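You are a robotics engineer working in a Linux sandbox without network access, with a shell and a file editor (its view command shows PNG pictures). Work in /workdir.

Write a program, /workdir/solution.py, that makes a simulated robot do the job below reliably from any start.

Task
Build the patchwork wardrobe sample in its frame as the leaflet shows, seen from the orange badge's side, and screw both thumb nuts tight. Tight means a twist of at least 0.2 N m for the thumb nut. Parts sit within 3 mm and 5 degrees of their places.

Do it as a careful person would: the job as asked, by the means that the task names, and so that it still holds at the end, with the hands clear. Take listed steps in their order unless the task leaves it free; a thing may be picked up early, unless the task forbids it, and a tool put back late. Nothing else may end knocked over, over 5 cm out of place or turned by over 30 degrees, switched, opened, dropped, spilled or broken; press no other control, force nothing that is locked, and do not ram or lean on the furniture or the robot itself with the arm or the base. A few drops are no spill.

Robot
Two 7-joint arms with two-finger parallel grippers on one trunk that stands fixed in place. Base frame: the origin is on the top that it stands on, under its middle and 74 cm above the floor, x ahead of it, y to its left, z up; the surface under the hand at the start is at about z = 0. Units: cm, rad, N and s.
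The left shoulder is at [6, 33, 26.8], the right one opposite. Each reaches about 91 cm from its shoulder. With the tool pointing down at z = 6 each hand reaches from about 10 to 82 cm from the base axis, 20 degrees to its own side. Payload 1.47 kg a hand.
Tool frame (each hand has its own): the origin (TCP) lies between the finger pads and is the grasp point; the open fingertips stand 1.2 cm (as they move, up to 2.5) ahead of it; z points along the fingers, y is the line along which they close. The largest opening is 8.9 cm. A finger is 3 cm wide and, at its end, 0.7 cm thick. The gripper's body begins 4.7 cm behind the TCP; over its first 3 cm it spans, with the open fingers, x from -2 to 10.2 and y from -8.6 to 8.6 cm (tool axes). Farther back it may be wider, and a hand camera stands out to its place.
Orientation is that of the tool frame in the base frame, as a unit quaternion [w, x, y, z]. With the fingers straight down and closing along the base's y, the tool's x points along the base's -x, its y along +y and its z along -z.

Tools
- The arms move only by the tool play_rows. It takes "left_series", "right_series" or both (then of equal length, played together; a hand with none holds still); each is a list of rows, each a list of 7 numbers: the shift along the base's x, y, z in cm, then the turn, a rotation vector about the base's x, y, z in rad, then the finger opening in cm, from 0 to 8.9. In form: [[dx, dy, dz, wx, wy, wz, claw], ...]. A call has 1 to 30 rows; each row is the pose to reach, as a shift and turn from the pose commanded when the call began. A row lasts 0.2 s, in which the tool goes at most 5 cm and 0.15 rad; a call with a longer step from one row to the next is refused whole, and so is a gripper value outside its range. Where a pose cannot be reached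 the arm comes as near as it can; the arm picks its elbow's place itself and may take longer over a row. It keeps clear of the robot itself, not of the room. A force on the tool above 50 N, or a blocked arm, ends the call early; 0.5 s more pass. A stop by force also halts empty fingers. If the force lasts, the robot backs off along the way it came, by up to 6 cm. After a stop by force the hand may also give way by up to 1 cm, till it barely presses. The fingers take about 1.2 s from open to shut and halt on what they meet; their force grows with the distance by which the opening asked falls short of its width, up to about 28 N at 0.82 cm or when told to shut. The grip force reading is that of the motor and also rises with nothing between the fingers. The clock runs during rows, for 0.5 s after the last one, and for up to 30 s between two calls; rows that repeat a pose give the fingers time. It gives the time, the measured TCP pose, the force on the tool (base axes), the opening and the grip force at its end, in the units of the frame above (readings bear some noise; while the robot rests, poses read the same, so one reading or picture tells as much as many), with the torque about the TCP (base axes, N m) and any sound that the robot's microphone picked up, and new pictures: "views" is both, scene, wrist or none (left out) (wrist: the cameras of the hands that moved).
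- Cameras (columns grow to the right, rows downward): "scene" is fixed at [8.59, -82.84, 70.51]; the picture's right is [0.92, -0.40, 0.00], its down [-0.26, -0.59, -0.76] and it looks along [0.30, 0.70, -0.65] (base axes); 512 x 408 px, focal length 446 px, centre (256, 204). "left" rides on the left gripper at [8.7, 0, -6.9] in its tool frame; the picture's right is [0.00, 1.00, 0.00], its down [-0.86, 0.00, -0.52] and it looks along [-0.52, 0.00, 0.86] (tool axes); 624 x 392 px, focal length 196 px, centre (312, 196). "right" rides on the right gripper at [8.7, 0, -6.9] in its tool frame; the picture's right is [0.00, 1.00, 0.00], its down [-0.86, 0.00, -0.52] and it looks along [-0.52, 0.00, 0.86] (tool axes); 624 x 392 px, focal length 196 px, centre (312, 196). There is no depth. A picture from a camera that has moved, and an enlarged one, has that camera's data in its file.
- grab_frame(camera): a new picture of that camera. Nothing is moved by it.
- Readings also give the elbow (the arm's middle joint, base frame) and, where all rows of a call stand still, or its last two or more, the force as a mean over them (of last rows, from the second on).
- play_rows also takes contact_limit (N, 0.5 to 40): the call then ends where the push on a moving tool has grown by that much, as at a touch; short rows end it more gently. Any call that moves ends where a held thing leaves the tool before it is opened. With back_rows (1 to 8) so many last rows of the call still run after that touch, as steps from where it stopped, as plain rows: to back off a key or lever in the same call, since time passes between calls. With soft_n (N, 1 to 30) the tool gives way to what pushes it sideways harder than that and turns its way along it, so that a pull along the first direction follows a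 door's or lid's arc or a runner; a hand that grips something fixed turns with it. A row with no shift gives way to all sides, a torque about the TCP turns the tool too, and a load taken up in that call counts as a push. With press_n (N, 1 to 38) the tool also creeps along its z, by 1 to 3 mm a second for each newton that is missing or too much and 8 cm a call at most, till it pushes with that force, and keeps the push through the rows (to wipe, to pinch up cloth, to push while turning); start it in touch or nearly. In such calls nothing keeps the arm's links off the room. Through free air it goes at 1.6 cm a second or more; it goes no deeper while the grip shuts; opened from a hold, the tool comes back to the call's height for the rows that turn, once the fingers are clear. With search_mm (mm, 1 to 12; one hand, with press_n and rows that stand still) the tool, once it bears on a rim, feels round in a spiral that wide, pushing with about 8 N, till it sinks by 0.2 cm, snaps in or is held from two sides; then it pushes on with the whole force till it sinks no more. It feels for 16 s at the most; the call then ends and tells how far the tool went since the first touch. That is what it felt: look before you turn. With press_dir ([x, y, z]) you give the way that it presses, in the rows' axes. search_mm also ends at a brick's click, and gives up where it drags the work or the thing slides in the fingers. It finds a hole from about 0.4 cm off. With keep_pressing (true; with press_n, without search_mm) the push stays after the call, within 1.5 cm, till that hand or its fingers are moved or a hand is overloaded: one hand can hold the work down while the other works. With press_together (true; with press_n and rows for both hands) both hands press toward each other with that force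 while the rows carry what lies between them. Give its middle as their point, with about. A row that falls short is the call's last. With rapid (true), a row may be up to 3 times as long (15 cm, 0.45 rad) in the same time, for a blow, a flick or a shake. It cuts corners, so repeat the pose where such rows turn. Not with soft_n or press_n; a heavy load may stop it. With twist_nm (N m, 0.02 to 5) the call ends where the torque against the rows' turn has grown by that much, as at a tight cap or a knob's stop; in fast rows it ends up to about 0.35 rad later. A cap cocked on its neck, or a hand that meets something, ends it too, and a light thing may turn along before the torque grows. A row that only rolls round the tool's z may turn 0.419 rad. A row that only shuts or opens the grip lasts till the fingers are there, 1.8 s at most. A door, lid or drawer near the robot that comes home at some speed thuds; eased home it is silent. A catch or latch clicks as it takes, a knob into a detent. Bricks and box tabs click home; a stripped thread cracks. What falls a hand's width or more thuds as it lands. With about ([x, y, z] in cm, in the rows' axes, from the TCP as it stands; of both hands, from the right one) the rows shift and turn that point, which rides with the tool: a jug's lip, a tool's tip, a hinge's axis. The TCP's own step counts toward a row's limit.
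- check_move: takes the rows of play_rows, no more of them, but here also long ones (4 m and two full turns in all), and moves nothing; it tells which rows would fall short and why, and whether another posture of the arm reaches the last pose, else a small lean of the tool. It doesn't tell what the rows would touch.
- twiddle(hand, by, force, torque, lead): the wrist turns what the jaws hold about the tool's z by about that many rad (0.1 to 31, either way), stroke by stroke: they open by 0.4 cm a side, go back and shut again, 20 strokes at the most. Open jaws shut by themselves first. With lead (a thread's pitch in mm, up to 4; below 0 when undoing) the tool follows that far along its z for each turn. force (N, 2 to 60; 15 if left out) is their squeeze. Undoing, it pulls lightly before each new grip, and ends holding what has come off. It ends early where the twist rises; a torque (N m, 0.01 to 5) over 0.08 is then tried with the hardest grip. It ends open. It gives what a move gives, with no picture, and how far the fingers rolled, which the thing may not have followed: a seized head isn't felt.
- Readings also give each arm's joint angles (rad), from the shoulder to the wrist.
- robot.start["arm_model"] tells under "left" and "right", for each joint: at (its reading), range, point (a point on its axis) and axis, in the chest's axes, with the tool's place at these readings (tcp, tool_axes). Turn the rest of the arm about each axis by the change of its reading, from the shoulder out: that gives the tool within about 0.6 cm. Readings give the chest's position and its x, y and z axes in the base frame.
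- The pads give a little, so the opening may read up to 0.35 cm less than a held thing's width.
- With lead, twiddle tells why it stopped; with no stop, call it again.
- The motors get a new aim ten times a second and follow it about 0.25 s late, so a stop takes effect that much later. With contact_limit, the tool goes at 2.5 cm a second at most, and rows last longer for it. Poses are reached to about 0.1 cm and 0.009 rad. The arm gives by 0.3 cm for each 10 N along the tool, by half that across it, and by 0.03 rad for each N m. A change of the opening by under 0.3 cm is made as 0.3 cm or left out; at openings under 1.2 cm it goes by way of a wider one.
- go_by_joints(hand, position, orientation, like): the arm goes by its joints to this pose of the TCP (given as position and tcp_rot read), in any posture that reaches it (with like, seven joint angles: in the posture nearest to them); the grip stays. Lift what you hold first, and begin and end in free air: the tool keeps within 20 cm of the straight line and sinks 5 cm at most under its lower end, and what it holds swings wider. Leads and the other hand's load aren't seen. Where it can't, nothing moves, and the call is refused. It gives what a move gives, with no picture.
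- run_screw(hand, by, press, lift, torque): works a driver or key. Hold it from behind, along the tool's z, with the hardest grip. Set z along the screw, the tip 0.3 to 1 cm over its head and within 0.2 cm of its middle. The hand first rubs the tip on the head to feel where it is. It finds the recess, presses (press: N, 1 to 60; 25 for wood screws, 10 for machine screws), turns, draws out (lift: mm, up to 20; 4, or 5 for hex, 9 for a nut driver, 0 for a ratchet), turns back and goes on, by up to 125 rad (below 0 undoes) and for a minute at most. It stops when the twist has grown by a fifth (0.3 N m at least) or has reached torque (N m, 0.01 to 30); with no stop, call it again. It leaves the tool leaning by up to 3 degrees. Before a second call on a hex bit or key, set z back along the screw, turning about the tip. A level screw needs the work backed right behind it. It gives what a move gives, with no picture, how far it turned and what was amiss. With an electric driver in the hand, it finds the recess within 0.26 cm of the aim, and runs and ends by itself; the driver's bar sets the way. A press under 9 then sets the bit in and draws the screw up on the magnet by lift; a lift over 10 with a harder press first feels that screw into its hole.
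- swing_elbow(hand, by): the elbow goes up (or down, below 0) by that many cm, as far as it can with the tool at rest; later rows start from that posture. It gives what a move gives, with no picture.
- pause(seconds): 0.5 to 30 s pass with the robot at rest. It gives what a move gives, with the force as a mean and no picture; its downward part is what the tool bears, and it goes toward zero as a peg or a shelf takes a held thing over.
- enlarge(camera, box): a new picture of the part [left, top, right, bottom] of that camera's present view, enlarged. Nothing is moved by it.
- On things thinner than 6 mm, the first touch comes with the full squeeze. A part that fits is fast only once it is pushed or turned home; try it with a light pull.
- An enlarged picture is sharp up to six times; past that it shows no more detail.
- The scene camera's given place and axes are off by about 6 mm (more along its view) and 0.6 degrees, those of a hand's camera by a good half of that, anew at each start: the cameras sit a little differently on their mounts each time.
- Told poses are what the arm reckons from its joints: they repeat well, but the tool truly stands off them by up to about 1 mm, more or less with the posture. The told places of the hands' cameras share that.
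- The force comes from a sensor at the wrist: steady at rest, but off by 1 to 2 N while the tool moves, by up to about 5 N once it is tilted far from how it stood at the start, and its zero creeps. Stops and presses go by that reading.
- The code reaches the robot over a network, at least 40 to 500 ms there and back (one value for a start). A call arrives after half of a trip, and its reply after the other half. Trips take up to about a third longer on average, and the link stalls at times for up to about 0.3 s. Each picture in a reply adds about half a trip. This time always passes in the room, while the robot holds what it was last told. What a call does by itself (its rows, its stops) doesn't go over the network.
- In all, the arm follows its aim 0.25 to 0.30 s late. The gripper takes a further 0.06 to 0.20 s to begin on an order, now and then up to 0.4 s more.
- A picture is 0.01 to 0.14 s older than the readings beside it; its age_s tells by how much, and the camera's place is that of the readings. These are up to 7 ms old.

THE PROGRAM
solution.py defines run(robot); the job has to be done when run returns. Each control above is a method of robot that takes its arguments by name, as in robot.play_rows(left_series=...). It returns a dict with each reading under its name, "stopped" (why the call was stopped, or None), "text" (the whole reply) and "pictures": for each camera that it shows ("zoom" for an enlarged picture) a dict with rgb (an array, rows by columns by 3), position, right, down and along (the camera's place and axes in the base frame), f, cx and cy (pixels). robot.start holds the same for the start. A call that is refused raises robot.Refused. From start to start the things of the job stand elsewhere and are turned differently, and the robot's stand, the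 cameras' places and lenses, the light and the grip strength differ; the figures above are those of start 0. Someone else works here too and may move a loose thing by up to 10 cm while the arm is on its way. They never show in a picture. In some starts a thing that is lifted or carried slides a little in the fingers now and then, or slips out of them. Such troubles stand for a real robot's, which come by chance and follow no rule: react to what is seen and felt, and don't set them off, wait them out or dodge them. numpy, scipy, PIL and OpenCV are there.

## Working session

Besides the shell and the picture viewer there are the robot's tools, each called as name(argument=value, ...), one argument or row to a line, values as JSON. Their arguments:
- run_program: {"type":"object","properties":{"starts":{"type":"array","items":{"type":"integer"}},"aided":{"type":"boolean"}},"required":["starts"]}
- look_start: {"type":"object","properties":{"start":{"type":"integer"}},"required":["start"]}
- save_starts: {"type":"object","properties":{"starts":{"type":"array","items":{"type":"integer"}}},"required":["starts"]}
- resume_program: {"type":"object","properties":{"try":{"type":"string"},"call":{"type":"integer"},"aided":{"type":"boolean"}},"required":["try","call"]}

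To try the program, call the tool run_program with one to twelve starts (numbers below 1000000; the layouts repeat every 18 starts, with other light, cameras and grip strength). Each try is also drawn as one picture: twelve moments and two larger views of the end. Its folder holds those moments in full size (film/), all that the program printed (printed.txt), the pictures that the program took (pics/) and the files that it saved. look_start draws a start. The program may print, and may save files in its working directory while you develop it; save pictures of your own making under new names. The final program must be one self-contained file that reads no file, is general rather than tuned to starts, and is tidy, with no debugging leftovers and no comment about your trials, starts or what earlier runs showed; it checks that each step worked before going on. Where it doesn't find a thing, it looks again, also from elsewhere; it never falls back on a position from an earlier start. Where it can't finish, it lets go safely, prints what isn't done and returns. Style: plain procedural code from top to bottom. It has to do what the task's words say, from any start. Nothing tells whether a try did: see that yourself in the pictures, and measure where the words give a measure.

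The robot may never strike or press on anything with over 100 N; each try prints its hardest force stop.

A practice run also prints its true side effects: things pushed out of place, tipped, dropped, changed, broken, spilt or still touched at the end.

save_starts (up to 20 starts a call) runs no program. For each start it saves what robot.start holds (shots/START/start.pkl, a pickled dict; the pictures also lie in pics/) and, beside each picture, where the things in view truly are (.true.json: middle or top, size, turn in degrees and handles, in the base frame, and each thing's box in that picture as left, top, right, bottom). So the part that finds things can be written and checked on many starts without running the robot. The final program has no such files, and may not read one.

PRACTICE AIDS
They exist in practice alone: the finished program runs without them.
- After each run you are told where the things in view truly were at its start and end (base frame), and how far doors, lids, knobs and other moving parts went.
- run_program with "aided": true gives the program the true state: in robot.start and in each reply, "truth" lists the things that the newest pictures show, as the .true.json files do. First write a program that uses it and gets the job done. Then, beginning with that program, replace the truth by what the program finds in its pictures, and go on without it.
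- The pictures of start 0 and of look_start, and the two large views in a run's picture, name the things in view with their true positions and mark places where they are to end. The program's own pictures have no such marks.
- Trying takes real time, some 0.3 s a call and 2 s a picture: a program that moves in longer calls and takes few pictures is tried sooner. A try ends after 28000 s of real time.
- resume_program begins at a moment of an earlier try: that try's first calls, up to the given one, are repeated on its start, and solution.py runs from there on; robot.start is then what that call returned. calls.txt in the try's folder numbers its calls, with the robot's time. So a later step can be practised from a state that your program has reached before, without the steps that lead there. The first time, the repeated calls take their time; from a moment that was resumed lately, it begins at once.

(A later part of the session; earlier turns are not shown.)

```bash
cd /workdir; cat src/a_head.py src/b_motion.py
```

```text
"""Builds the patchwork wardrobe sample: stiles, panels and strips, top rail, thumb nuts.

Lengths are in cm and angles in rad. Everything is found with the hand cameras, whose
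mounts are first calibrated on the frame. A pose is a pair (position, axes). A hand's
"bearing" is the direction, seen from above, in which its camera stands out (the tool's x).
A part's own origin is the middle of its top face; the fingers close along its y.
The frame's x points away from the badge and its y to the left.
"""
from collections import Counter
from itertools import chain, islice, product

import cv2
import numpy as np
from scipy import fft, ndimage
from scipy.optimize import least_squares
from scipy.spatial.distance import cdist
from scipy.spatial.transform import Rotation

HANDS = ("right", "left")
OTHER = {"right": "left", "left": "right"}
SIDE = {"right": -1.0, "left": 1.0}
SHOULDER = {"right": np.array([6.0, -33.0, 26.8]), "left": np.array([6.0, 33.0, 26.8])}
CAMERA = np.array([8.7, 0.0, -6.9])
CAMERA_AXES = np.array([[0.0, -0.8563, -0.5165], [1.0, 0.0, 0.0], [0.0, -0.5165, 0.8563]])
WIDE_OPEN = 8.9
UP = np.array([0.0, 0.0, 1.0])
FACES = Rotation.create_group("O")    # the 24 ways to lay a box down

# The leaflet's steps, each a list of (kind, colour, bay or side), with the left one as 1 and the right one as -1.
STRIPS = [("strip", "brass", 1), ("strip", "brass", 0), ("strip", "brass", -1)]
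LEAFLET = [[("stile", "metal", 1), ("stile", "metal", -1)],
           [("tall", "dark", 1), ("medium", "red", 0), ("medium", "white", -1)], STRIPS,
           [("medium", "brown", 1), ("tall", "white", 0), ("low", "brown", -1)], STRIPS,
           [("low", "white", 1), ("low", "dark", 0), ("tall", "red", -1)],
           [("rail", "metal", 0)], [("nut", "black", 1), ("nut", "black", -1)]]
SIZE = {"strip": (11.0, 1.0, 1.2), "low": (11.0, 1.0, 2.8), "medium": (11.0, 1.0, 4.4), "tall": (11.0, 1.0, 6.8),
        "stile": (1.9, 2.0, 18.6), "rail": (38.0, 2.2, 1.3), "nut": (2.6, 2.6, 1.65)}
PANELS = ("low", "medium", "tall")
BARS = ("strip", *PANELS)
BEVEL = 0.04
BAY_PITCH = 11.92
SILL = 4.0          # height of the bottom rail, on which the panels stand
STILE_TOP = 20.4
POST_TOP = 20.5
STUD_TOP = 23.2
RACK_FLOOR = 0.6
STAND_FLOOR = 0.8
EASEL_TOP = 27.5

robot = None
state = {}


class Trouble(Exception):
    """A step did not work."""


def check(condition, complaint):
    if not condition:
        raise Trouble(complaint)


# ---------------------------------------------------------------- poses and moves

def wrap(angle):
    return (angle + np.pi) % (2 * np.pi) - np.pi


def heading(angle):
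    return np.array([np.cos(angle), np.sin(angle), 0.0])


def turn(vector):
    return Rotation.from_rotvec(vector).as_matrix()


def turn_vector(matrix):
    return Rotation.from_matrix(matrix).as_rotvec()


def compose(outer, inner):
    return outer[0] + outer[1] @ inner[0], outer[1] @ inner[1]


def inverse(pose):
    return -pose[0] @ pose[1], pose[1].T


def posed(points, pose):
    return points @ pose[1].T + pose[0]


def backed(pose, distance):
    """The tool's pose drawn back along the fingers."""
    return pose[0] - distance * pose[1][:, 2], pose[1]


def shifted(pose, shift):
    return pose[0] + shift, pose[1]


def pointing_down(bearing):
    """Tool axes with the fingers straight down and the camera towards the bearing."""
    return np.column_stack([heading(bearing), heading(bearing - np.pi / 2), -UP])


def shortest_turn(start, end):
    """The least rotation vector that takes one direction into another."""
    axis = np.cross(start, end)
    size = np.linalg.norm(axis)
    return axis / size * np.arctan2(size, start @ end) if size > 1e-9 else np.zeros(3)


def lean_and_bearing(axes):
    lean = shortest_turn(-UP, axes[:, 2])
    x = turn(-lean) @ axes[:, 0]
    return lean, np.arctan2(x[1], x[0])


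def polar(hand, position):
    """Radius and azimuth of a point about the hand's shoulder."""
    d = position[:2] - SHOULDER[hand][:2]
    return np.hypot(*d), np.arctan2(d[1], d[0])


def around(hand, radius, azimuth, height):
    return SHOULDER[hand] * [1, 1, 0] + radius * heading(azimuth) + height * UP


def measured(hand):
    w, x, y, z = state["reply"][hand + "_tcp_rot"]
    return np.array(state["reply"][hand + "_position"]), Rotation.from_quat([x, y, z, w]).as_matrix()


def finger_gap(hand):
    return state["reply"][hand + "_finger_gap"]


def as_rows(hand, poses):
    """Rows for the poses, with turns that run on smoothly past half a turn."""
    (origin, origin_axes), rows, last = state["aim"][hand], [], np.zeros(3)
    for position, axes in poses:
        w = turn_vector(axes @ origin_axes.T)
        whole_turn = 2 * np.pi * w / max(np.linalg.norm(w), 1e-9)
        last = min((w, w - whole_turn), key=lambda option: np.linalg.norm(option - last))
        rows.append([float(v) for v in (*(position - origin), *last, state["claw"][hand])])
    return rows


def play(hand, poses, **options):
    """Plays poses (position, axes) as rows; gives why the arm stopped short, or None."""
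    for first in range(0, len(poses), 30):
        chunk = poses[first:first + 30]
        start = state["aim"][hand]
        state["reply"] = robot.play_rows(**{hand + "_series": as_rows(hand, chunk)}, **options)
        position, axes = measured(hand)
        goal, goal_axes = chunk[-1]
        error, twist = position - goal, turn_vector(axes @ goal_axes.T)
        stopped = state["reply"]["stopped"]
        if not stopped and np.linalg.norm(error) < 0.5 and np.linalg.norm(twist) < 0.04:
            state["aim"][hand] = goal + 0.15 * error, turn(0.15 * twist) @ goal_axes
            continue
        state["aim"][hand] = position, axes
        if stopped and "row's line" in stopped:
            line = straight([start] + chunk, 0.02, 0.002)
            state["aim"][hand] = min(line, key=lambda pose: np.linalg.norm(pose[0] - position))
        return stopped or "the arm fell short"
    return None


def straight(poses, step, turn_step=0.12):
    """Poses along straight lines through the given ones, in steps no longer than asked."""
    out = []
    for (p0, axes0), (p1, axes1) in zip(poses, poses[1:]):
        w = turn_vector(axes1 @ axes0.T)
        n = int(max(np.linalg.norm(p1 - p0) / step, np.linalg.norm(w) / turn_step)) + 1
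        out += [(p0 + (p1 - p0) * i / n, turn(w * i / n) @ axes0) for i in range(1, n + 1)]
    return out


def move(hand, position, axes=None, step=2.5, rest=0, **options):
    """Goes straight to a pose and rests there for some rows."""
    axes = state["aim"][hand][1] if axes is None else axes
    poses = straight([state["aim"][hand], (position, axes)], step)
    return play(hand, poses + poses[-1:] * rest, **options)


def settle(hand, pose, tries=3):
    """Goes to a pose and trims what the readings show to be left over."""
    aim = pose
    for _ in range(tries):
        move(hand, *aim)
        position, axes = measured(hand)
        error, twist = pose[0] - position, turn_vector(pose[1] @ axes.T)
        if np.linalg.norm(error[:2]) < 0.05 and np.abs(twist).max() < 0.0035:
            return
        aim = aim[0] + 0.7 * error, turn(0.7 * twist) @ aim[1]


def set_claw(hand, opening):
    state["claw"][hand] = opening
    return play(hand, [state["aim"][hand]] * 2)


def wrist_roll(hand, position, axes):
    """The camera's bearing from the arm's outward direction; the wrist ends near half a turn."""
    return wrap(lean_and_bearing(axes)[1] - polar(hand, position)[1])


def wrist_centre(hand, position, axes):
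    outward = heading(polar(hand, position - 24.7 * axes[:, 2])[1])
    across = outward - axes[:, 2] * (outward @ axes[:, 2])
    return position - 24.7 * axes[:, 2] - 7.6 * across / np.linalg.norm(across)


def elbow_when_up(hand, pose):
    wrist = wrist_centre(hand, *pose)
    span = np.linalg.norm(wrist - SHOULDER[hand])
    way = (wrist - SHOULDER[hand]) / span
    along = np.clip((span ** 2 + 29.8 ** 2 - 35.1 ** 2) / (2 * span), -29.8, 29.8)
    above = (UP - way * way[2]) / np.hypot(*way[:2])
    return SHOULDER[hand] + along * way + np.sqrt(29.8 ** 2 - along ** 2) * above


def beyond_table(hand, pose):
    """How far the hand, or what it holds, juts out past the table's far edge toward the wall."""
    points = np.concatenate([cube([2.8, 0, -8], [15.2, 10.4, 8]), cube([0, 0, -25], [9, 9, 0])])
    if state["held"] and state["held"]["hand"] == hand:
        points = np.concatenate([points, corners_of(state["held"]["part"]["kind"], state["held"]["pose"])])
    return posed(points, pose)[:, 0].max() - state["far edge"]


def in_reach(hand, position, axes):
    arm = wrist_centre(hand, position, axes) - SHOULDER[hand]
    return (15.0 < np.linalg.norm(arm) < 64.0 and np.hypot(*arm[:2]) > 11.0
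            and abs(wrist_roll(hand, position, axes)) < 2.8 and beyond_table(hand, (position, axes)) < 0.5)


def highest(radius):
    """How high the TCP gets at this radius, pointing down."""
    return 2.1 + np.sqrt(max(63.5 ** 2 - (radius - 7.6) ** 2, 0))


def farthest(height):
    return 7.6 + np.sqrt(63.5 ** 2 - (height - 2.1) ** 2)


def swing(hand, corners):
    """Poses through the given ones that swing about the shoulder and keep within the wrist's range."""
    figures = [np.r_[polar(hand, p), p[2], wrist_roll(hand, p, axes), lean_and_bearing(axes)[0]]
               for p, axes in corners]
    poses = corners[:1]
    for start, end in zip(figures, figures[1:]):
        change = end - start
        shift = np.linalg.norm(change[:3] * [1, max(start[0], end[0]), 1])
        twist = abs(change[1] + change[3]) + np.linalg.norm(change[4:])
        if shift > 0.05 or twist > 0.005:
            for t in [*np.linspace(0, 1, int(max(shift / 3.8, twist / 0.13)) + 2)[1:], 1.0]:
                radius, azimuth, height, roll, *lean = start + t * change
                pose = around(hand, radius, azimuth, height), turn(lean) @ pointing_down(azimuth + roll)
                poses.append(shifted(pose, -max(beyond_table(hand, pose) - 0.5, 0) * heading(0)))
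    return straight(poses + corners[-1:], 4.8, 0.145)


def way_up(hand, pose, height):
    """The corners of the way from a pose up to a travelling height."""
    radius, azimuth = polar(hand, pose[0])
    if pose[0][2] >= height and radius <= farthest(height):
        return [pose]
    radius = max(radius, 25.0)
    upright = pointing_down(lean_and_bearing(pose[1])[1])
    return [pose, (around(hand, radius, azimuth, max(min(height, highest(radius)), pose[0][2])), upright),
            (around(hand, min(radius, farthest(height)), azimuth, height), upright)]


def route(hand, start, end, height):
    return swing(hand, way_up(hand, start, height) + way_up(hand, end, height)[::-1])


def can_follow(hand, poses):
    """Whether the arm can follow the poses from where it is without meeting the robot itself."""
    spaced = [poses[i] for i in np.unique(np.linspace(0, len(poses) - 1, 30).round().astype(int))]
    try:
        text = robot.check_move(**{hand + "_series": as_rows(hand, spaced)})["text"]
    except robot.Refused as refusal:
        text = str(refusal)
    if "every row is in reach" not in text: print("CANNOT", hand, poses[-1][0].round(), text[text.find("("):][:70])  # DEV
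    return "every row is in reach" in text


def raise_elbow(hand):
    """Swings the elbow back up where it has sunk sideways toward the work."""
    sunk = elbow_when_up(hand, measured(hand))[2] - state["reply"][hand + "_elbow"][2]
    if sunk > 4.0:
        print("ELBOW", hand, round(sunk), state["reply"][hand + "_joint angles"], end=" ")  # DEV
        state["reply"] = robot.swing_elbow(hand=hand, by=float(sunk - 0.5))
        print(round(elbow_when_up(hand, measured(hand))[2] - state["reply"][hand + "_elbow"][2]), state["reply"][hand + "_joint angles"], state["reply"]["stopped"], np.round(measured(hand)[0] - state["aim"][hand][0], 2))  # DEV


def travel(hand, pose, height=33.0):
    """Goes up to a travelling height, across, and down to a pose."""
    down = way_up(hand, pose, height)[::-1]
    for corners in [way_up(hand, state["aim"][hand], height) + down[:1]] + [down] * (len(down) > 1):
        stopped = play(hand, swing(hand, [state["aim"][hand]] + corners[1:]))
        if stopped: print("SHORT", measured(hand)[0], state["reply"][hand + "_joint angles"], [l for l in state["reply"]["text"].split("\n") if len(l) > 75 and "axes" not in l])  # DEV
        check(not stopped, f"the {hand} hand did not get to {np.round(pose[0])}: {stopped}")
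        raise_elbow(hand)


def park(hand):
    """Takes the hand out to its side, clear of the work and of the other arm."""
    pose = around(hand, 42.0, 1.6 * SIDE[hand], 38.0), pointing_down(1.6 * SIDE[hand])
    if np.linalg.norm(state["aim"][hand][0] - pose[0]) > 2.0:
        travel(hand, pose)


def relax(hand):
    """Brings an empty arm back to its usual posture if its joints have wound away from it."""
    azimuth = polar(hand, state["aim"][hand][0])[1]
    third = -0.42 * (SIDE[hand] * azimuth + 0.7)
    if abs(state["reply"][hand + "_joint angles"][2] - third) > 0.7:
        travel(hand, (around(hand, 42.0, azimuth, 42.0), pointing_down(azimuth)))
        print("RELAX", hand, state["reply"][hand + "_joint angles"], end=" ")  # DEV
        state["reply"] = robot.go_by_joints(hand=hand, position=state["reply"][hand + "_position"],
                                            orientation=state["reply"][hand + "_tcp_rot"],
                                            like=[-SIDE[hand] * azimuth - third, -0.2, third, 1.7, 0.0, 1.6, 0.0])
        state["aim"][hand] = measured(hand)
        print(state["reply"][hand + "_joint angles"], state["reply"]["stopped"])  # DEV
```

```bash
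cd /workdir; cat src/c_camera.py src/d_edges.py src/e_shapes.py
```

```text
# ---------------------------------------------------------------- cameras

def keep_picture(hand, picture):
    picture = dict(picture, hand=hand)
    picture["told"] = np.column_stack([picture["right"], picture["down"], picture["along"]])
    return picture


def zoom_pictures(hand, points, most=6.0):
    """A list with an enlarged picture that just holds the points; empty if they are out of view."""
    position, axes = measured(hand)
    view = dict(hand=hand, position=position + axes @ CAMERA, told=axes @ CAMERA_AXES, **state["lens"][hand])
    pixels = project(view, np.reshape(points, (-1, 3)))
    low, high = np.clip(pixels.min(0), 0, [624, 392]), np.clip(pixels.max(0), 0, [624, 392])
    if (high - low).min() <= 0:
        return []
    width = int(np.clip(max(*((high - low) * [1, 624 / 392]), 624 / most), 0, 624))
    size = np.array([width, int(width * 392 / 624)])
    corner = np.clip((low + high - size) / 2, 0, [624, 392] - size).astype(int)
    box = [int(v) for v in (*corner, *(corner + size))]
    return [keep_picture(hand, robot.enlarge(camera=hand, box=box)["pictures"]["zoom"])]


def camera_pose(picture, mount=None):
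    mount = state["mount"][picture["hand"]] if mount is None else mount
    return picture["position"] + picture["told"] @ mount[:3], picture["told"] @ turn(mount[3:])


def project(picture, points, mount=None):
    centre, axes = camera_pose(picture, mount)
    d = (points - centre) @ axes
    return d[..., :2] / np.maximum(d[..., 2:], 0.01) * picture["f"] + [picture["cx"], picture["cy"]]


def on_plane(picture, pixel, height):
    """Where the ray through a pixel meets a level plane."""
    centre, axes = camera_pose(picture)
    ray = axes @ [pixel[0] - picture["cx"], pixel[1] - picture["cy"], picture["f"]]
    return centre + ray * (height - centre[2]) / ray[2]


def cube(centre, size):
    """The eight corners of an upright box."""
    signs = np.array([[x, y, z] for x in (-1, 1) for y in (-1, 1) for z in (-1, 1)])
    return np.asarray(centre) + signs * np.asarray(size) / 2


# ---------------------------------------------------------------- fitting outlines to pictures

FINE = [(0.25, 0.1), (0, 0.09)]    # the last rounds of a fit


def strokes(corners, step):
    """An open line through the corners, cut into short strokes (n, 2, 3)."""
    pieces = []
    for a, b in zip(corners, corners[1:]):
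        points = np.linspace(a, b, int(np.ceil(np.linalg.norm(np.subtract(b, a)) / step)) + 1)
        pieces.append(np.stack([points[:-1], points[1:]], 1))
    return np.concatenate(pieces)


def oblong(x0, x1, y0, y1, z, step):
    """Strokes round a level face, anticlockwise from above; reversed, they go round a hole."""
    x0, x1, y0, y1 = *sorted((x0, x1)), *sorted((y0, y1))
    return strokes([[x0, y0, z], [x1, y0, z], [x1, y1, z], [x0, y1, z], [x0, y0, z]], step)


def ring(x, y, z, radius):
    """Twelve strokes that touch a level circle, anticlockwise from above."""
    corners = [[x, y, z] + radius / np.cos(np.pi / 12) * heading(a) for a in np.linspace(0, 2 * np.pi, 13)]
    return strokes(corners, np.pi * radius)


def placed(shape, position, angle):
    return shape @ turn(angle * UP).T + position


def sample(image, pixels):
    flat = (pixels.reshape(len(pixels), -1, 2) - 0.5).astype(np.float32)
    values = cv2.remap(image, flat[..., 0], flat[..., 1], cv2.INTER_LINEAR, borderMode=cv2.BORDER_REPLICATE)
    return values.reshape(*pixels.shape[:-1], -1)


def in_view(picture, pixels, margin=3):
    return ((pixels > margin) & (pixels < np.array(picture["rgb"].shape[1::-1]) - margin)).all(-1)


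def find_edges(picture, ends, search, reach, bright):
    """The edge point near each stroke (in pixels), after the common shift that suits them all.

    With bright, only edges count that are brighter on the stroke's inner side.
    """
    middle, along = ends.mean(1), ends[:, 1] - ends[:, 0]
    normal = along[:, ::-1] * [1, -1] / np.maximum(np.linalg.norm(along, axis=1, keepdims=True), 1e-6)
    half = int(2 * (1.42 * search + reach)) + 3
    offsets = np.arange(-half - 1, half + 2) / 2
    grid = (middle[:, None, None] + offsets[:, None, None] * normal[:, None, None]
            + np.linspace(-0.35, 0.35, 5)[:, None] * along[:, None, None])
    profile = sample(cv2.GaussianBlur(picture["rgb"].astype(np.float32), (0, 0), 0.7), grid).mean(2)
    slope, offsets = profile[:, 2:] - profile[:, :-2], offsets[1:-1]
    strength = np.maximum(1.7 * slope[..., 0], 0) if bright else np.linalg.norm(slope, axis=2)
    peak = (strength == ndimage.maximum_filter1d(strength, 3)) & (strength > 4)
    peak[:, [0, -1]] = False
    worth = peak * strength / (strength + 12)
    expected = np.zeros(len(ends))
    if search:
        steps = np.linspace(-search, search, 2 * int(min(1.5 * search / reach + 3, 20)) + 1)
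        shifts = np.stack(np.meshgrid(steps, steps), -1).reshape(-1, 2)
        spread = ndimage.gaussian_filter1d(worth, reach)
        score = np.take_along_axis(spread, np.rint(2 * normal @ shifts.T).astype(int) + half, 1).sum(0)
        expected = normal @ shifts[np.argmax(score * (1 - 0.05 * (shifts ** 2).sum(1) / search ** 2))]
    worth *= np.maximum(1 - ((offsets - expected[:, None]) / (reach + 0.3)) ** 2, 0)
    hit = np.flatnonzero(worth.max(1) > 0)
    k = worth[hit].argmax(1)
    before, top, after = (strength[hit, k + i] for i in (-1, 0, 1))
    offset = offsets[k] + 0.25 * (before - after) / (before - 2 * top + after - 1e-6)
    return hit, middle[hit] + offset[:, None] * normal[hit], normal[hit]


def fit_outline(pictures, outline, guess, spread, rounds, bright=False, mount=None):
    """Finds the figures for which outline(figures, picture) lies on the pictures' edges.

    Each round gives how far (cm) to search and how far a single edge may be off. Gives the
    figures and the share of the strokes in view that lie on an edge.
    """
    def pixels(figures, picture, chosen=slice(None)):
        return project(picture, outline(figures, picture)[chosen], mount and mount(figures, picture))

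    def misses(figures):
        return np.concatenate([((pixels(figures, picture, chosen).mean(1) - point) * normal).sum(1) / noise
                               for picture, chosen, point, normal, noise in found] + [[]])

    def costs(figures):
        miss = misses(figures)
        return np.r_[np.sign(miss) * np.sqrt(np.log1p(miss ** 2)), (figures - guess) / spread]

    figures = guess = np.array(guess, float)
    for search, reach in rounds:
        found, total = [], 0
        for picture in pictures:
            ends = pixels(figures, picture)
            shown = np.flatnonzero(in_view(picture, ends).all(1))
            if len(shown) > 3:
                distance = np.linalg.norm(outline(figures, picture)[shown].mean(1) - picture["position"], axis=1)
                scale = picture["f"] / np.median(distance)
                hit, point, normal = find_edges(picture, ends[shown], search * scale, max(reach * scale, 1.2), bright)
                found.append((picture, shown[hit], point, normal, np.hypot(0.3, 0.3 * (search + reach) * scale)))
                total += len(shown)
        figures = least_squares(costs, figures, x_scale=spread, max_nfev=25, ftol=1e-5).x
    return figures, (np.abs(misses(figures)) < 2).sum() / max(total, 1)


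def frame_base():
    """The badge, the bottom rail and its two sockets."""
    sockets = [oblong(-0.52, 0.52, y - 0.79, y + 0.79, SILL, 0.6)[:, ::-1] for y in (-BAY_PITCH / 2, BAY_PITCH / 2)]
    rail = [strokes([[1.2 * s, -16 * s, SILL], [1.2 * s, 16 * s, SILL]], 1.5) for s in (-1, 1)]
    return np.concatenate([oblong(-4, -2, -7, 7, 1.7, 1.0), *rail, *sockets])


def upright_top(web, flanges):
    """The top of a stile or post, whose web and flanges span these ranges of y."""
    lips = [oblong(0.75 * s, 0.93 * s, *flanges, 0, 0.4) for s in (-1, 1)]
    return np.concatenate([oblong(-0.56, 0.56, *web, 0, 0.4), *lips])


def post_top(side):
    return upright_top((-0.4 * side, 0.8 * side), (-side, 0.8 * side)) + [0, 1.5 * BAY_PITCH * side, POST_TOP]


def part_top(kind):
    """What a camera at its x end sees of a part from above."""
    length, width, height = SIZE[kind]
    if kind == "stile":
        return upright_top((-0.4, 0.4), (-1, 1))
    if kind == "nut":
        return np.concatenate([ring(0, 0, 0, 0.52), ring(0, 0, 0, 0.32)[:, ::-1]])
    x, y = np.array([length, width]) / 2 - BEVEL * (kind in BARS)
    sides = [strokes([[-x, s * y, 0], [x, s * y, 0]], 1.0) for s in (-1, 1)]
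    ends = [strokes([[s * x, -0.8 * y, 0], [s * x, 0.8 * y, 0]], 0.12) for s in (-1, 1)]
    if kind == "rail":
        return np.concatenate(sides + [ring(s * BAY_PITCH / 2, 0, 0, 0.435) for s in (-1, 1)])
    return np.concatenate([*sides, *ends, ends[1] + [BEVEL, 0, BEVEL - height]])


def part_in_hand(kind):
    """What the hand's camera sees of a part that it holds."""
    length, width, height = SIZE[kind]
    if kind == "stile":
        half = np.concatenate([strokes([[0.95, 1, 0], [0.95, 1, -16.4]], 1.2),
                               strokes([[0.95, 0.8, -16.4], [0.95, 0.98, -16.4]], 0.06),
                               strokes([[0.5, 0, -18.5], [0.5, 0.6, -18.5]], 0.15),
                               strokes([[0.5, 0.75, -17.9], [0.5, 0.75, -18.3]], 0.2),
                               strokes([[0, 0.3, 0.1], [0, 0.3, 0.8]], 0.25),
                               *(strokes([[x, 0.4, 0], [x, 0.95, 0]], 0.2) for x in (0.95, 0.75, -0.75, -0.95))])
        return np.concatenate([half, half * [1, -1, 1]])
    if kind in PANELS:
        x, y = length / 2 - BEVEL, width / 2 - BEVEL / 2
        corners = [strokes([[x, s * y, 0], [x, s * y, -height]], 1.0) for s in (-1, 1)]
        return np.concatenate([part_top(kind), *corners])
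    return part_top(kind)


def box_edges(middle, size, eye):
    """Strokes along those edges of a box that show from the eye."""
    lines, half = [], np.array(size) / 2
    for axis in np.eye(3):
        u, v = np.roll(axis, 1), np.roll(axis, 2)
        for one, other in ((u, v), (u, -v), (-u, v), (-u, -v)):
            point = middle + (one + other) * (half - BEVEL / 2)
            if max((eye - point) @ one, (eye - point) @ other) > 0:
                lines.append(strokes([point - axis * half, point + axis * half], min(1.0, axis @ half / 2)))
    return np.concatenate(lines)


def part_seen_from(kind, eye):
    """What shows of a part from any side; the eye is given in the part's axes."""
    length, width, height = SIZE[kind]
    if kind == "stile":
        groove = [strokes([[x, np.sign(eye[1]), 0], [x, np.sign(eye[1]), -16.4]], 1.0) for x in (-0.75, 0.75)]
        return np.concatenate([box_edges(-8.2 * UP, (length, width, 16.4), eye), *groove * int(abs(eye[1]) > 4),
                               box_edges(-17.5 * UP, (1.0, 1.5, 2.2), eye), box_edges(0.5 * UP, (0.5, 0.5, 1.0), eye)])
    if kind == "nut":
        rims = [ring(0, 0, z, 1.25) for z in (0, -1.15)]
        rims = [rim[(eye[:2] @ rim[:, 0, :2].T > 0) | shown] for rim, shown in zip(rims, (eye[2] > 0, eye[2] < -1.15))]
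        level, hub = (0, 0.52) if eye[2] > 0 else (-height, 0.72)
        return np.concatenate(rims + [ring(0, 0, level, hub), ring(0, 0, level, 0.32)] * int(abs(eye[2]) > 5))
    return box_edges(-height / 2 * UP, SIZE[kind], eye)


def corners_of(kind, pose, margin=0.0):
    return posed(cube(-SIZE[kind][2] / 2 * UP, np.add(SIZE[kind], 2 * margin)), pose)
```

```bash
cd /workdir; cat src/f_survey.py
```

```text
# ---------------------------------------------------------------- finding things

CELL = 0.25
# Top faces against the table's colour, as logarithms: red - green, green - blue, green; and how far these vary.
COLOURS = {"white": ([0.12, 0.11, 0.53], [0.08, 0.08, 0.2]), "dark": ([0.12, 0.12, -0.12], [0.08, 0.08, 0.2]),
           "red": ([0.39, 0.16, 0.17], [0.08, 0.08, 0.25]), "brown": ([0.36, 0.42, -0.05], [0.08, 0.1, 0.25]),
           "brass": ([0.28, 0.62, 0.3], [0.15, 0.2, 0.35]), "metal": ([0.1, 0.1, 0.5], [0.1, 0.1, 0.3]),
           "black": ([0.14, 0.2, -0.6], [0.12, 0.2, 0.4]), "stand": ([0.13, 0.12, -1.3], [0.08, 0.08, 0.4])}


def look_round(shift):
    """Enlarged pictures of the whole table, from nine places over each hand's half."""
    pictures = []
    for hand in HANDS:
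        park(OTHER[hand])
        relax(hand)
        for radius, azimuth in ((30, 1.6), (30, 0.8), (30, 0), (30, -0.7), (28, -1.3),
                                (52, -0.55), (51, -0.1), (52, 0.35), (52, 0.9)):
            azimuth = SIDE[hand] * (azimuth + shift)
            travel(hand, (around(hand, radius, azimuth, 38.0), pointing_down(azimuth)))
            for box in ([0, 0, 352, 221], [272, 0, 624, 221]):
                pictures.append(keep_picture(hand, robot.enlarge(camera=hand, box=box)["pictures"]["zoom"]))
    return pictures


def find_badge(pictures):
    """The middle of the orange badge, or None."""
    found = []
    for picture in pictures:
        red, green, blue = np.moveaxis(picture["rgb"].astype(float), 2, 0)
        orange = ((red > 1.5 * green) & (red > 1.8 * blue) & (red > 110)).astype(np.uint8)
        orange = cv2.morphologyEx(orange, cv2.MORPH_CLOSE, np.ones((7, 7), np.uint8))
        for contour in cv2.findContours(orange, cv2.RETR_EXTERNAL, cv2.CHAIN_APPROX_NONE)[0]:
            if len(contour) > 40:
                points = np.float32([on_plane(picture, pixel + 0.5, 1.7)[:2] for pixel in contour[::2, 0]])
                middle, sides, _ = cv2.minAreaRect(points)
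                found.append((abs(max(sides) - 14) + 3 * abs(min(sides) - 2), *middle, direction_of(points)))
    return min(found)[1:] if found and min(found)[0] < 3.0 else None


def direction_of(points):
    """The direction square to a row of points that leads away from the robot."""
    x, y = np.linalg.svd(points - points.mean(0), full_matrices=False)[2][1]
    return np.arctan(y / x)


def viewpoint(hand, target, bearing, height):
    """A pose in reach from which the camera, about that high and towards the bearing, looks at the target."""
    axes = pointing_down(bearing)
    sight = axes @ [-np.sin(0.36), 0, np.cos(0.36)]
    position = target + sight * (height - target[2]) / sight[2] - axes @ CAMERA
    radius, azimuth = polar(hand, position)
    position = around(hand, np.clip(radius, 27, farthest(position[2]) - 6), azimuth, position[2])
    for _ in range(3):
        ray = target - position - axes @ CAMERA
        axes = turn(shortest_turn(sight, ray / np.linalg.norm(ray))) @ pointing_down(bearing)
    return position, axes


def calibrate(hand, badge, pictures):
    """Finds how the hand's camera sits on its mount, and the frame's place as this arm reckons it."""
    def outline(figures, picture):
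        return placed(picture.get("shape", base), [*figures[6:8], 0], figures[8])

    def mount(figures, picture):
        return figures[:6]

    base, yaw = frame_base(), badge[2]
    middle = np.r_[badge[:2], 0] + 3 * heading(yaw)
    park(OTHER[hand])
    relax(hand)
    bases, posts = [], []
    for roll in (-2.1, -0.7, 0.7, 2.1):
        travel(hand, viewpoint(hand, middle + 2 * UP, polar(hand, middle)[1] + roll, 41.0))
        bases += zoom_pictures(hand, placed(cube([-1, 0, 3], [9, 18, 3]), middle, yaw), 4.0)
        for side in (-1, 1):
            box = placed(cube([0, 1.5 * BAY_PITCH * side, POST_TOP], [3, 3, 1]), middle, yaw)
            posts += [dict(picture, shape=post_top(side)) for picture in zoom_pictures(hand, box)]
    spread = np.array([0.4, 0.4, 0.8, 0.008, 0.008, 0.008, 2, 2, 0.1])
    figures, _ = fit_outline(bases, outline, np.r_[np.zeros(6), middle[:2], yaw], spread,
                             [(2.0, 0.4), (1.0, 0.25), (0.4, 0.15)], True, mount)
    figures, _ = fit_outline(bases + posts + [p for p in pictures if p["hand"] == hand], outline, figures, spread,
                             [(1.0, 0.2), (0.5, 0.12), (0.1, 0.1), (0, 0.1)], True, mount)
    share = fit_outline(bases, outline, figures, spread / 100, [(0, 0.15)], True, mount)[1]
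    print("CAL", hand, figures.round(3), round(share, 2))  # DEV
    check(share > 0.6, "the frame was not seen clearly")
    state["mount"][hand], state["frame"][hand] = figures[:6], (np.r_[figures[6:8], 0], figures[8])


def view_of(picture, points):
    """Where points fall in a picture, and how well it shows each."""
    pixels = project(picture, points)
    ray = points - picture["position"]
    distance = np.linalg.norm(ray, axis=-1)
    above_fingers = ray @ picture["told"][:, 1] < 0.13 * ray @ picture["told"][:, 2]
    weight = np.clip(-ray[..., 2] / distance, 0, 1) ** 2 * np.minimum(50 / distance, 1.3) ** 2
    return pixels, (weight * (in_view(picture, pixels) & above_fingers)).astype(np.float32)


def seen_from_above(picture, points):
    """The picture's colours (as logarithms) at a grid of points, and how well it shows each."""
    pixels, weight = view_of(picture, points)
    return np.log(sample(picture["rgb"].astype(np.float32), pixels) + 10), weight


def edge_field(pictures, grid):
    """How well the pictures agree on edges in the grid's plane, as doubled directions in complex numbers."""
    total, weights = np.zeros(grid.shape[:2], np.complex64), np.full(grid.shape[:2], 0.6)
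    for picture in pictures:
        rows, columns = np.nonzero(seen_from_above(picture, grid[::8, ::8])[1] > 0.05)
        if len(rows):
            part = np.s_[8 * rows.min():8 * rows.max() + 8, 8 * columns.min():8 * columns.max() + 8]
            colours, weight = seen_from_above(picture, grid[part])
            doubled = ((cv2.Scharr(colours, -1, 0, 1) + 1j * cv2.Scharr(colours, -1, 1, 0)) ** 2).sum(2)
            total[part] += weight * doubled / (cv2.dilate(np.abs(doubled), np.ones((3, 3))) + 3.0)
            weights[part] += weight
    return total / weights


def face_pattern(length, width):
    """Strokes with weights: where a top face has edges, and where it has none."""
    x, y = length / 2, width / 2
    if length == width < 3:
        pieces = [(ring(0, 0, 0, x - 0.03), 1.0), (ring(0, 0, 0, x + 0.8), -0.3)]
    elif length == width:
        pieces = [(oblong(-x, x, -y, y, 0, CELL), 1.0)]
    else:
        pieces = [(strokes([[-x, 0, 0], [x, 0, 0]], CELL), -0.35)]
        for s in (-1, 1):
            pieces += [(strokes([[-x, s * y, 0], [x, s * y, 0]], CELL), 0.35),
                       (strokes([[s * x, -0.7 * y, 0], [s * x, 0.7 * y, 0]], 0.2), 0.15)]
            pieces += [(strokes([[t * (x + 0.5), s * y, 0], [t * (x + 2), s * y, 0]], CELL), -0.08) for t in (-1, 1)]
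    return np.concatenate([p for p, _ in pieces]), np.concatenate([np.full(len(p), w / len(p)) for p, w in pieces])


def best_matches(field, grid, length, width, bonus):
    """The likeliest places (score, position, angle) of a top face in the edge field."""
    shape, weights = face_pattern(length, width)
    spectrum = fft.fft2(field.astype(np.complex64))
    best, best_angle = np.full(field.shape, -9.0), np.zeros(field.shape)
    for angle in np.arange(0, np.pi if length > width else np.pi / 2, 0.5 / length):
        ends = placed(shape, 0, angle)[..., :2]
        corner, rest = np.divmod(ends.mean(1) / CELL, 1)
        along = ends[:, 1] - ends[:, 0]
        wanted = -weights * np.exp(2j * np.arctan2(along[:, 1], along[:, 0]))
        kernel = np.zeros(field.shape, np.complex64)
        for step in ([0, 0], [0, 1], [1, 0], [1, 1]):
            np.add.at(kernel, tuple((corner + step).astype(int).T), wanted * np.abs(1 - rest - step).prod(1))
        score = fft.ifft2(spectrum * np.conj(fft.fft2(kernel))).real
        best_angle[score > best] = angle
        best = np.maximum(best, score)
    best += bonus
    peaks = zip(*np.nonzero(best == ndimage.maximum_filter(best, 9)))
    return [(best[at], grid[at].astype(float), best_angle[at]) for at in sorted(peaks, key=lambda at: -best[at])[:25]]


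def face_colour(pictures, points, table):
    values = []
    for picture in pictures:
        colours, weight = seen_from_above(picture, points[None])
        values += list(colours[weight > 0.15] - table[picture["hand"]])
    red, green, blue = np.percentile(values, 25, axis=0) if values else (9, 0, 9)
    return np.array([red - green, green - blue, green])


def looks_bare(colours):
    """Whether colours, taken against the table's, are those of the table."""
    return (colours @ [-1, 0, 1] > -0.17) & (np.abs(colours[..., 1] + 0.05) < 0.45)


def bare_table(pictures, grid):
    """The share of the views that show bare table at each point of the grid, and the table's colour in each camera."""
    views = [(picture["hand"], *seen_from_above(picture, grid)) for picture in pictures]
    table = {}
    for hand in HANDS:
        colours = np.concatenate([c[w > 0.1] for h, c, w in views if h == hand])
        blueness = colours[:, 2] - colours[:, 0]
        table[hand] = np.median(colours[blueness > np.percentile(blueness, 30)], axis=0)
    bare = sum(w * looks_bare(c - table[h]) for h, c, w in views)
    return bare / (0.02 + sum(w for _, _, w in views)), table


def dark_squares(pictures, grid, table):
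    """How much each point of the grid looks like the middle of a stile's dark stand."""
    views = [(table[picture["hand"]], *seen_from_above(picture, grid)) for picture in pictures]
    dark = sum(w * (c[..., 1] < usual[1] - 0.8) for usual, c, w in views) / (0.02 + sum(w for _, _, w in views))
    return ndimage.uniform_filter(dark, int(5 / CELL) + 1) - ndimage.uniform_filter(dark, int(11 / CELL) + 1)


def find_easel(bare, grid):
    """Boxes that step up the leaflet's easel, whose front edge is sought on the table behind the frame."""
    corners = cv2.convexHull(cv2.findNonZero(np.uint8(ndimage.binary_opening(bare > 0.6, np.ones((9, 9))))))
    covered = (1 - bare) * cv2.fillConvexPoly(np.zeros_like(bare), corners, 1)
    found = []
    for yaw in np.arange(-0.5, 0.5, 0.04):
        x, y, _ = np.moveaxis((grid[:101, :101] - grid[50, 50]) @ turn(yaw * UP), 2, 0)
        inside = (abs(x - 4) < 4) & (abs(y) < 21)
        rim = (abs(x - 2.5) < 5.5) & (abs(y) < 24) & ~inside
        score = cv2.filter2D(covered, -1, inside / inside.sum() - rim / rim.sum(), borderType=cv2.BORDER_CONSTANT)
        score *= grid[..., 0] > state["frame"]["right"][0][0] + 5
        found.append((score.max(), yaw, *grid.reshape(-1, 3)[score.argmax()]))
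    _, yaw, *front = max(found)
    return [(front + 9.5 * heading(yaw) + EASEL_TOP * (rise + 1 / 6) * UP, yaw, 9.5 * (1 - rise), 21.0)
            for rise in np.arange(6) / 6]


def apart(one, other):
    """Whether two faces lie far enough from each other to be those of two things."""
    lines = [placed(np.linspace([-0.5, 0, 0], [0.5, 0, 0], 20) * (thing["face"][0] - thing["face"][1]),
                    thing["position"], thing["angle"])[:, :2] for thing in (one, other)]
    return np.linalg.norm(lines[0][:, None] - lines[1], axis=2).min() > 0.4 * (1 + one["face"][1] + other["face"][1])


def resting_ways(kind):
    """How a part may be met: (length and width of the face that shows, its height, how it rests)."""
    length, width, height = SIZE[kind]
    if kind == "stile":
        return [((6.0, 6.0), STAND_FLOOR, "stand")]
    return [((length, width), height, "table")] + [((length, width), height + RACK_FLOOR, "rack")] * (kind in PANELS)


def could_be_there(position):
    """Whether a further part may be at this place: not in the frame, the easel, the robot or what is known already."""
    taken = [frame_box(4.5, 20.0)] + state["easel"][:1] + [(p, 0.0, 4.0, 4.0) for p, _ in state["empty stands"]]
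    taken += [box_round(part["kind"], part["pose"]) for part in state["parts"]]
    return (clearance(position[None] * [1, 1, 0], taken) > 0 and np.hypot(*position[:2]) > 5.0
            and all(polar(hand, position)[0] > 6.5 for hand in HANDS))


def table_grid(cell):
    """Points that cover the table round the frame, row by row."""
    across = np.arange(-64, 64, cell) + state["frame"]["right"][0][1]
    return np.float32(np.meshgrid(np.arange(-10, 80, cell), across, [0], indexing="ij"))[..., 0].transpose(1, 2, 0)


def on_map(field, points):
    """The values of a map of the table at these points."""
    corner = [-10, state["frame"]["right"][0][1] - 64]
    return ndimage.map_coordinates(field, ((points[:, :2] - corner) / (2 * CELL)).T, output=float, order=1)


def open_table(points):
    """How far the bare table reaches round each point."""
    return on_map(state["room"], points)


def map_table(pictures):
    """Notes the table's colour and far edge, the easel, and where the table is bare; forgets parts that have gone."""
    grid = table_grid(2 * CELL)
    state["bare"], state["table"] = bare_table(pictures, grid)
    state["easel"] = find_easel(state["bare"], grid)
    state["room"] = ndimage.distance_transform_edt(np.pad(state["bare"][1:-1, 1:-1] > 0.4, 1)) * 2 * CELL
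    state["far edge"] = grid[ndimage.binary_opening(state["bare"] > 0.5, np.ones((9, 9)))][:, 0].max()
    state["free spots"] = grid[::6, ::6][state["room"][::6, ::6] > 5.0]
    for part in state["parts"]:
        corners = corners_of(part["kind"], part["pose"], -0.25)
        lowest = corners[corners[:, 2] < 0.6]
        if len(lowest) > 3 and on_map(state["bare"], np.linspace(lowest, lowest[::-1], 5).reshape(-1, 3)).mean() > 0.7:
            print("!GONE", part["kind"], part["pose"][0].round())  # DEV
            forget(part)


def find_parts(pictures, wanted):
    """Finds those of the wanted parts, each given as (kind, colour), that stand as they were laid out."""
    grid, bare, table = table_grid(CELL), state["bare"], state["table"]
    wide = np.float32(ndimage.binary_opening(bare < 0.25, np.ones((9, 9))))
    choices = []
    for kind in {kind for kind, _ in wanted}:
        for (length, width), height, rest in resting_ways(kind):
            level = grid + np.float32(height * UP)
            inside = np.linspace([-0.4 * length, 0, 0], [0.4 * length, 0, 0], 9)
            if length == width:
                inside = ring(0, 0, 0, 0.3 * length)[:, 0]
            outside = oblong(-length / 2 - 1, length / 2 + 1, -width / 2 - 1.6, width / 2 + 1.6, 0, 1.0)[:, 0]
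            bonus = 0.6 * dark_squares(pictures, level, table) - 0.05 if rest == "stand" else 0
            for score, position, angle in best_matches(edge_field(pictures, level), level, length, width, bonus):
                if not could_be_there(position):
                    continue
                points = placed(inside, position, angle)
                if rest == "rack":
                    doubt = 0.6 - on_map(wide, points).mean()
                else:
                    around_it = on_map(bare, placed(outside, position, angle)).mean()
                    doubt = max(0.55 - around_it, on_map(bare, points).mean() - 0.5)
                colour = face_colour(pictures, points, table)
                for name in {name for k, name in wanted if k == kind}:
                    usual, spread = COLOURS["stand" if rest == "stand" else name]
                    odd = np.linalg.norm((colour - usual) / spread) - 1
                    choices.append(dict(kind=kind, colour=name, position=position, angle=angle, rest=rest,
                                        face=(length, width), score=score - max(doubt, 0) - 0.1 * max(odd, 0)))
                    choices[-1]["dev"] = (round(doubt, 2), colour.round(2), round(odd, 1))  # DEV
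    parts, missing = [], list(wanted)
    for part in sorted(choices, key=lambda part: -part["score"]):
        name = part["kind"], part["colour"]
        if part["score"] > 0.2 and name in missing and all(apart(part, other) for other in parts):
            missing.remove(name)
            parts.append(part)
    state["choices"] = choices  # DEV
    for part in parts:
        part["pose"] = part["position"] + SIZE["stile"][2] * (part["rest"] == "stand") * UP, turn(part["angle"] * UP)
    state["parts"] += parts
```

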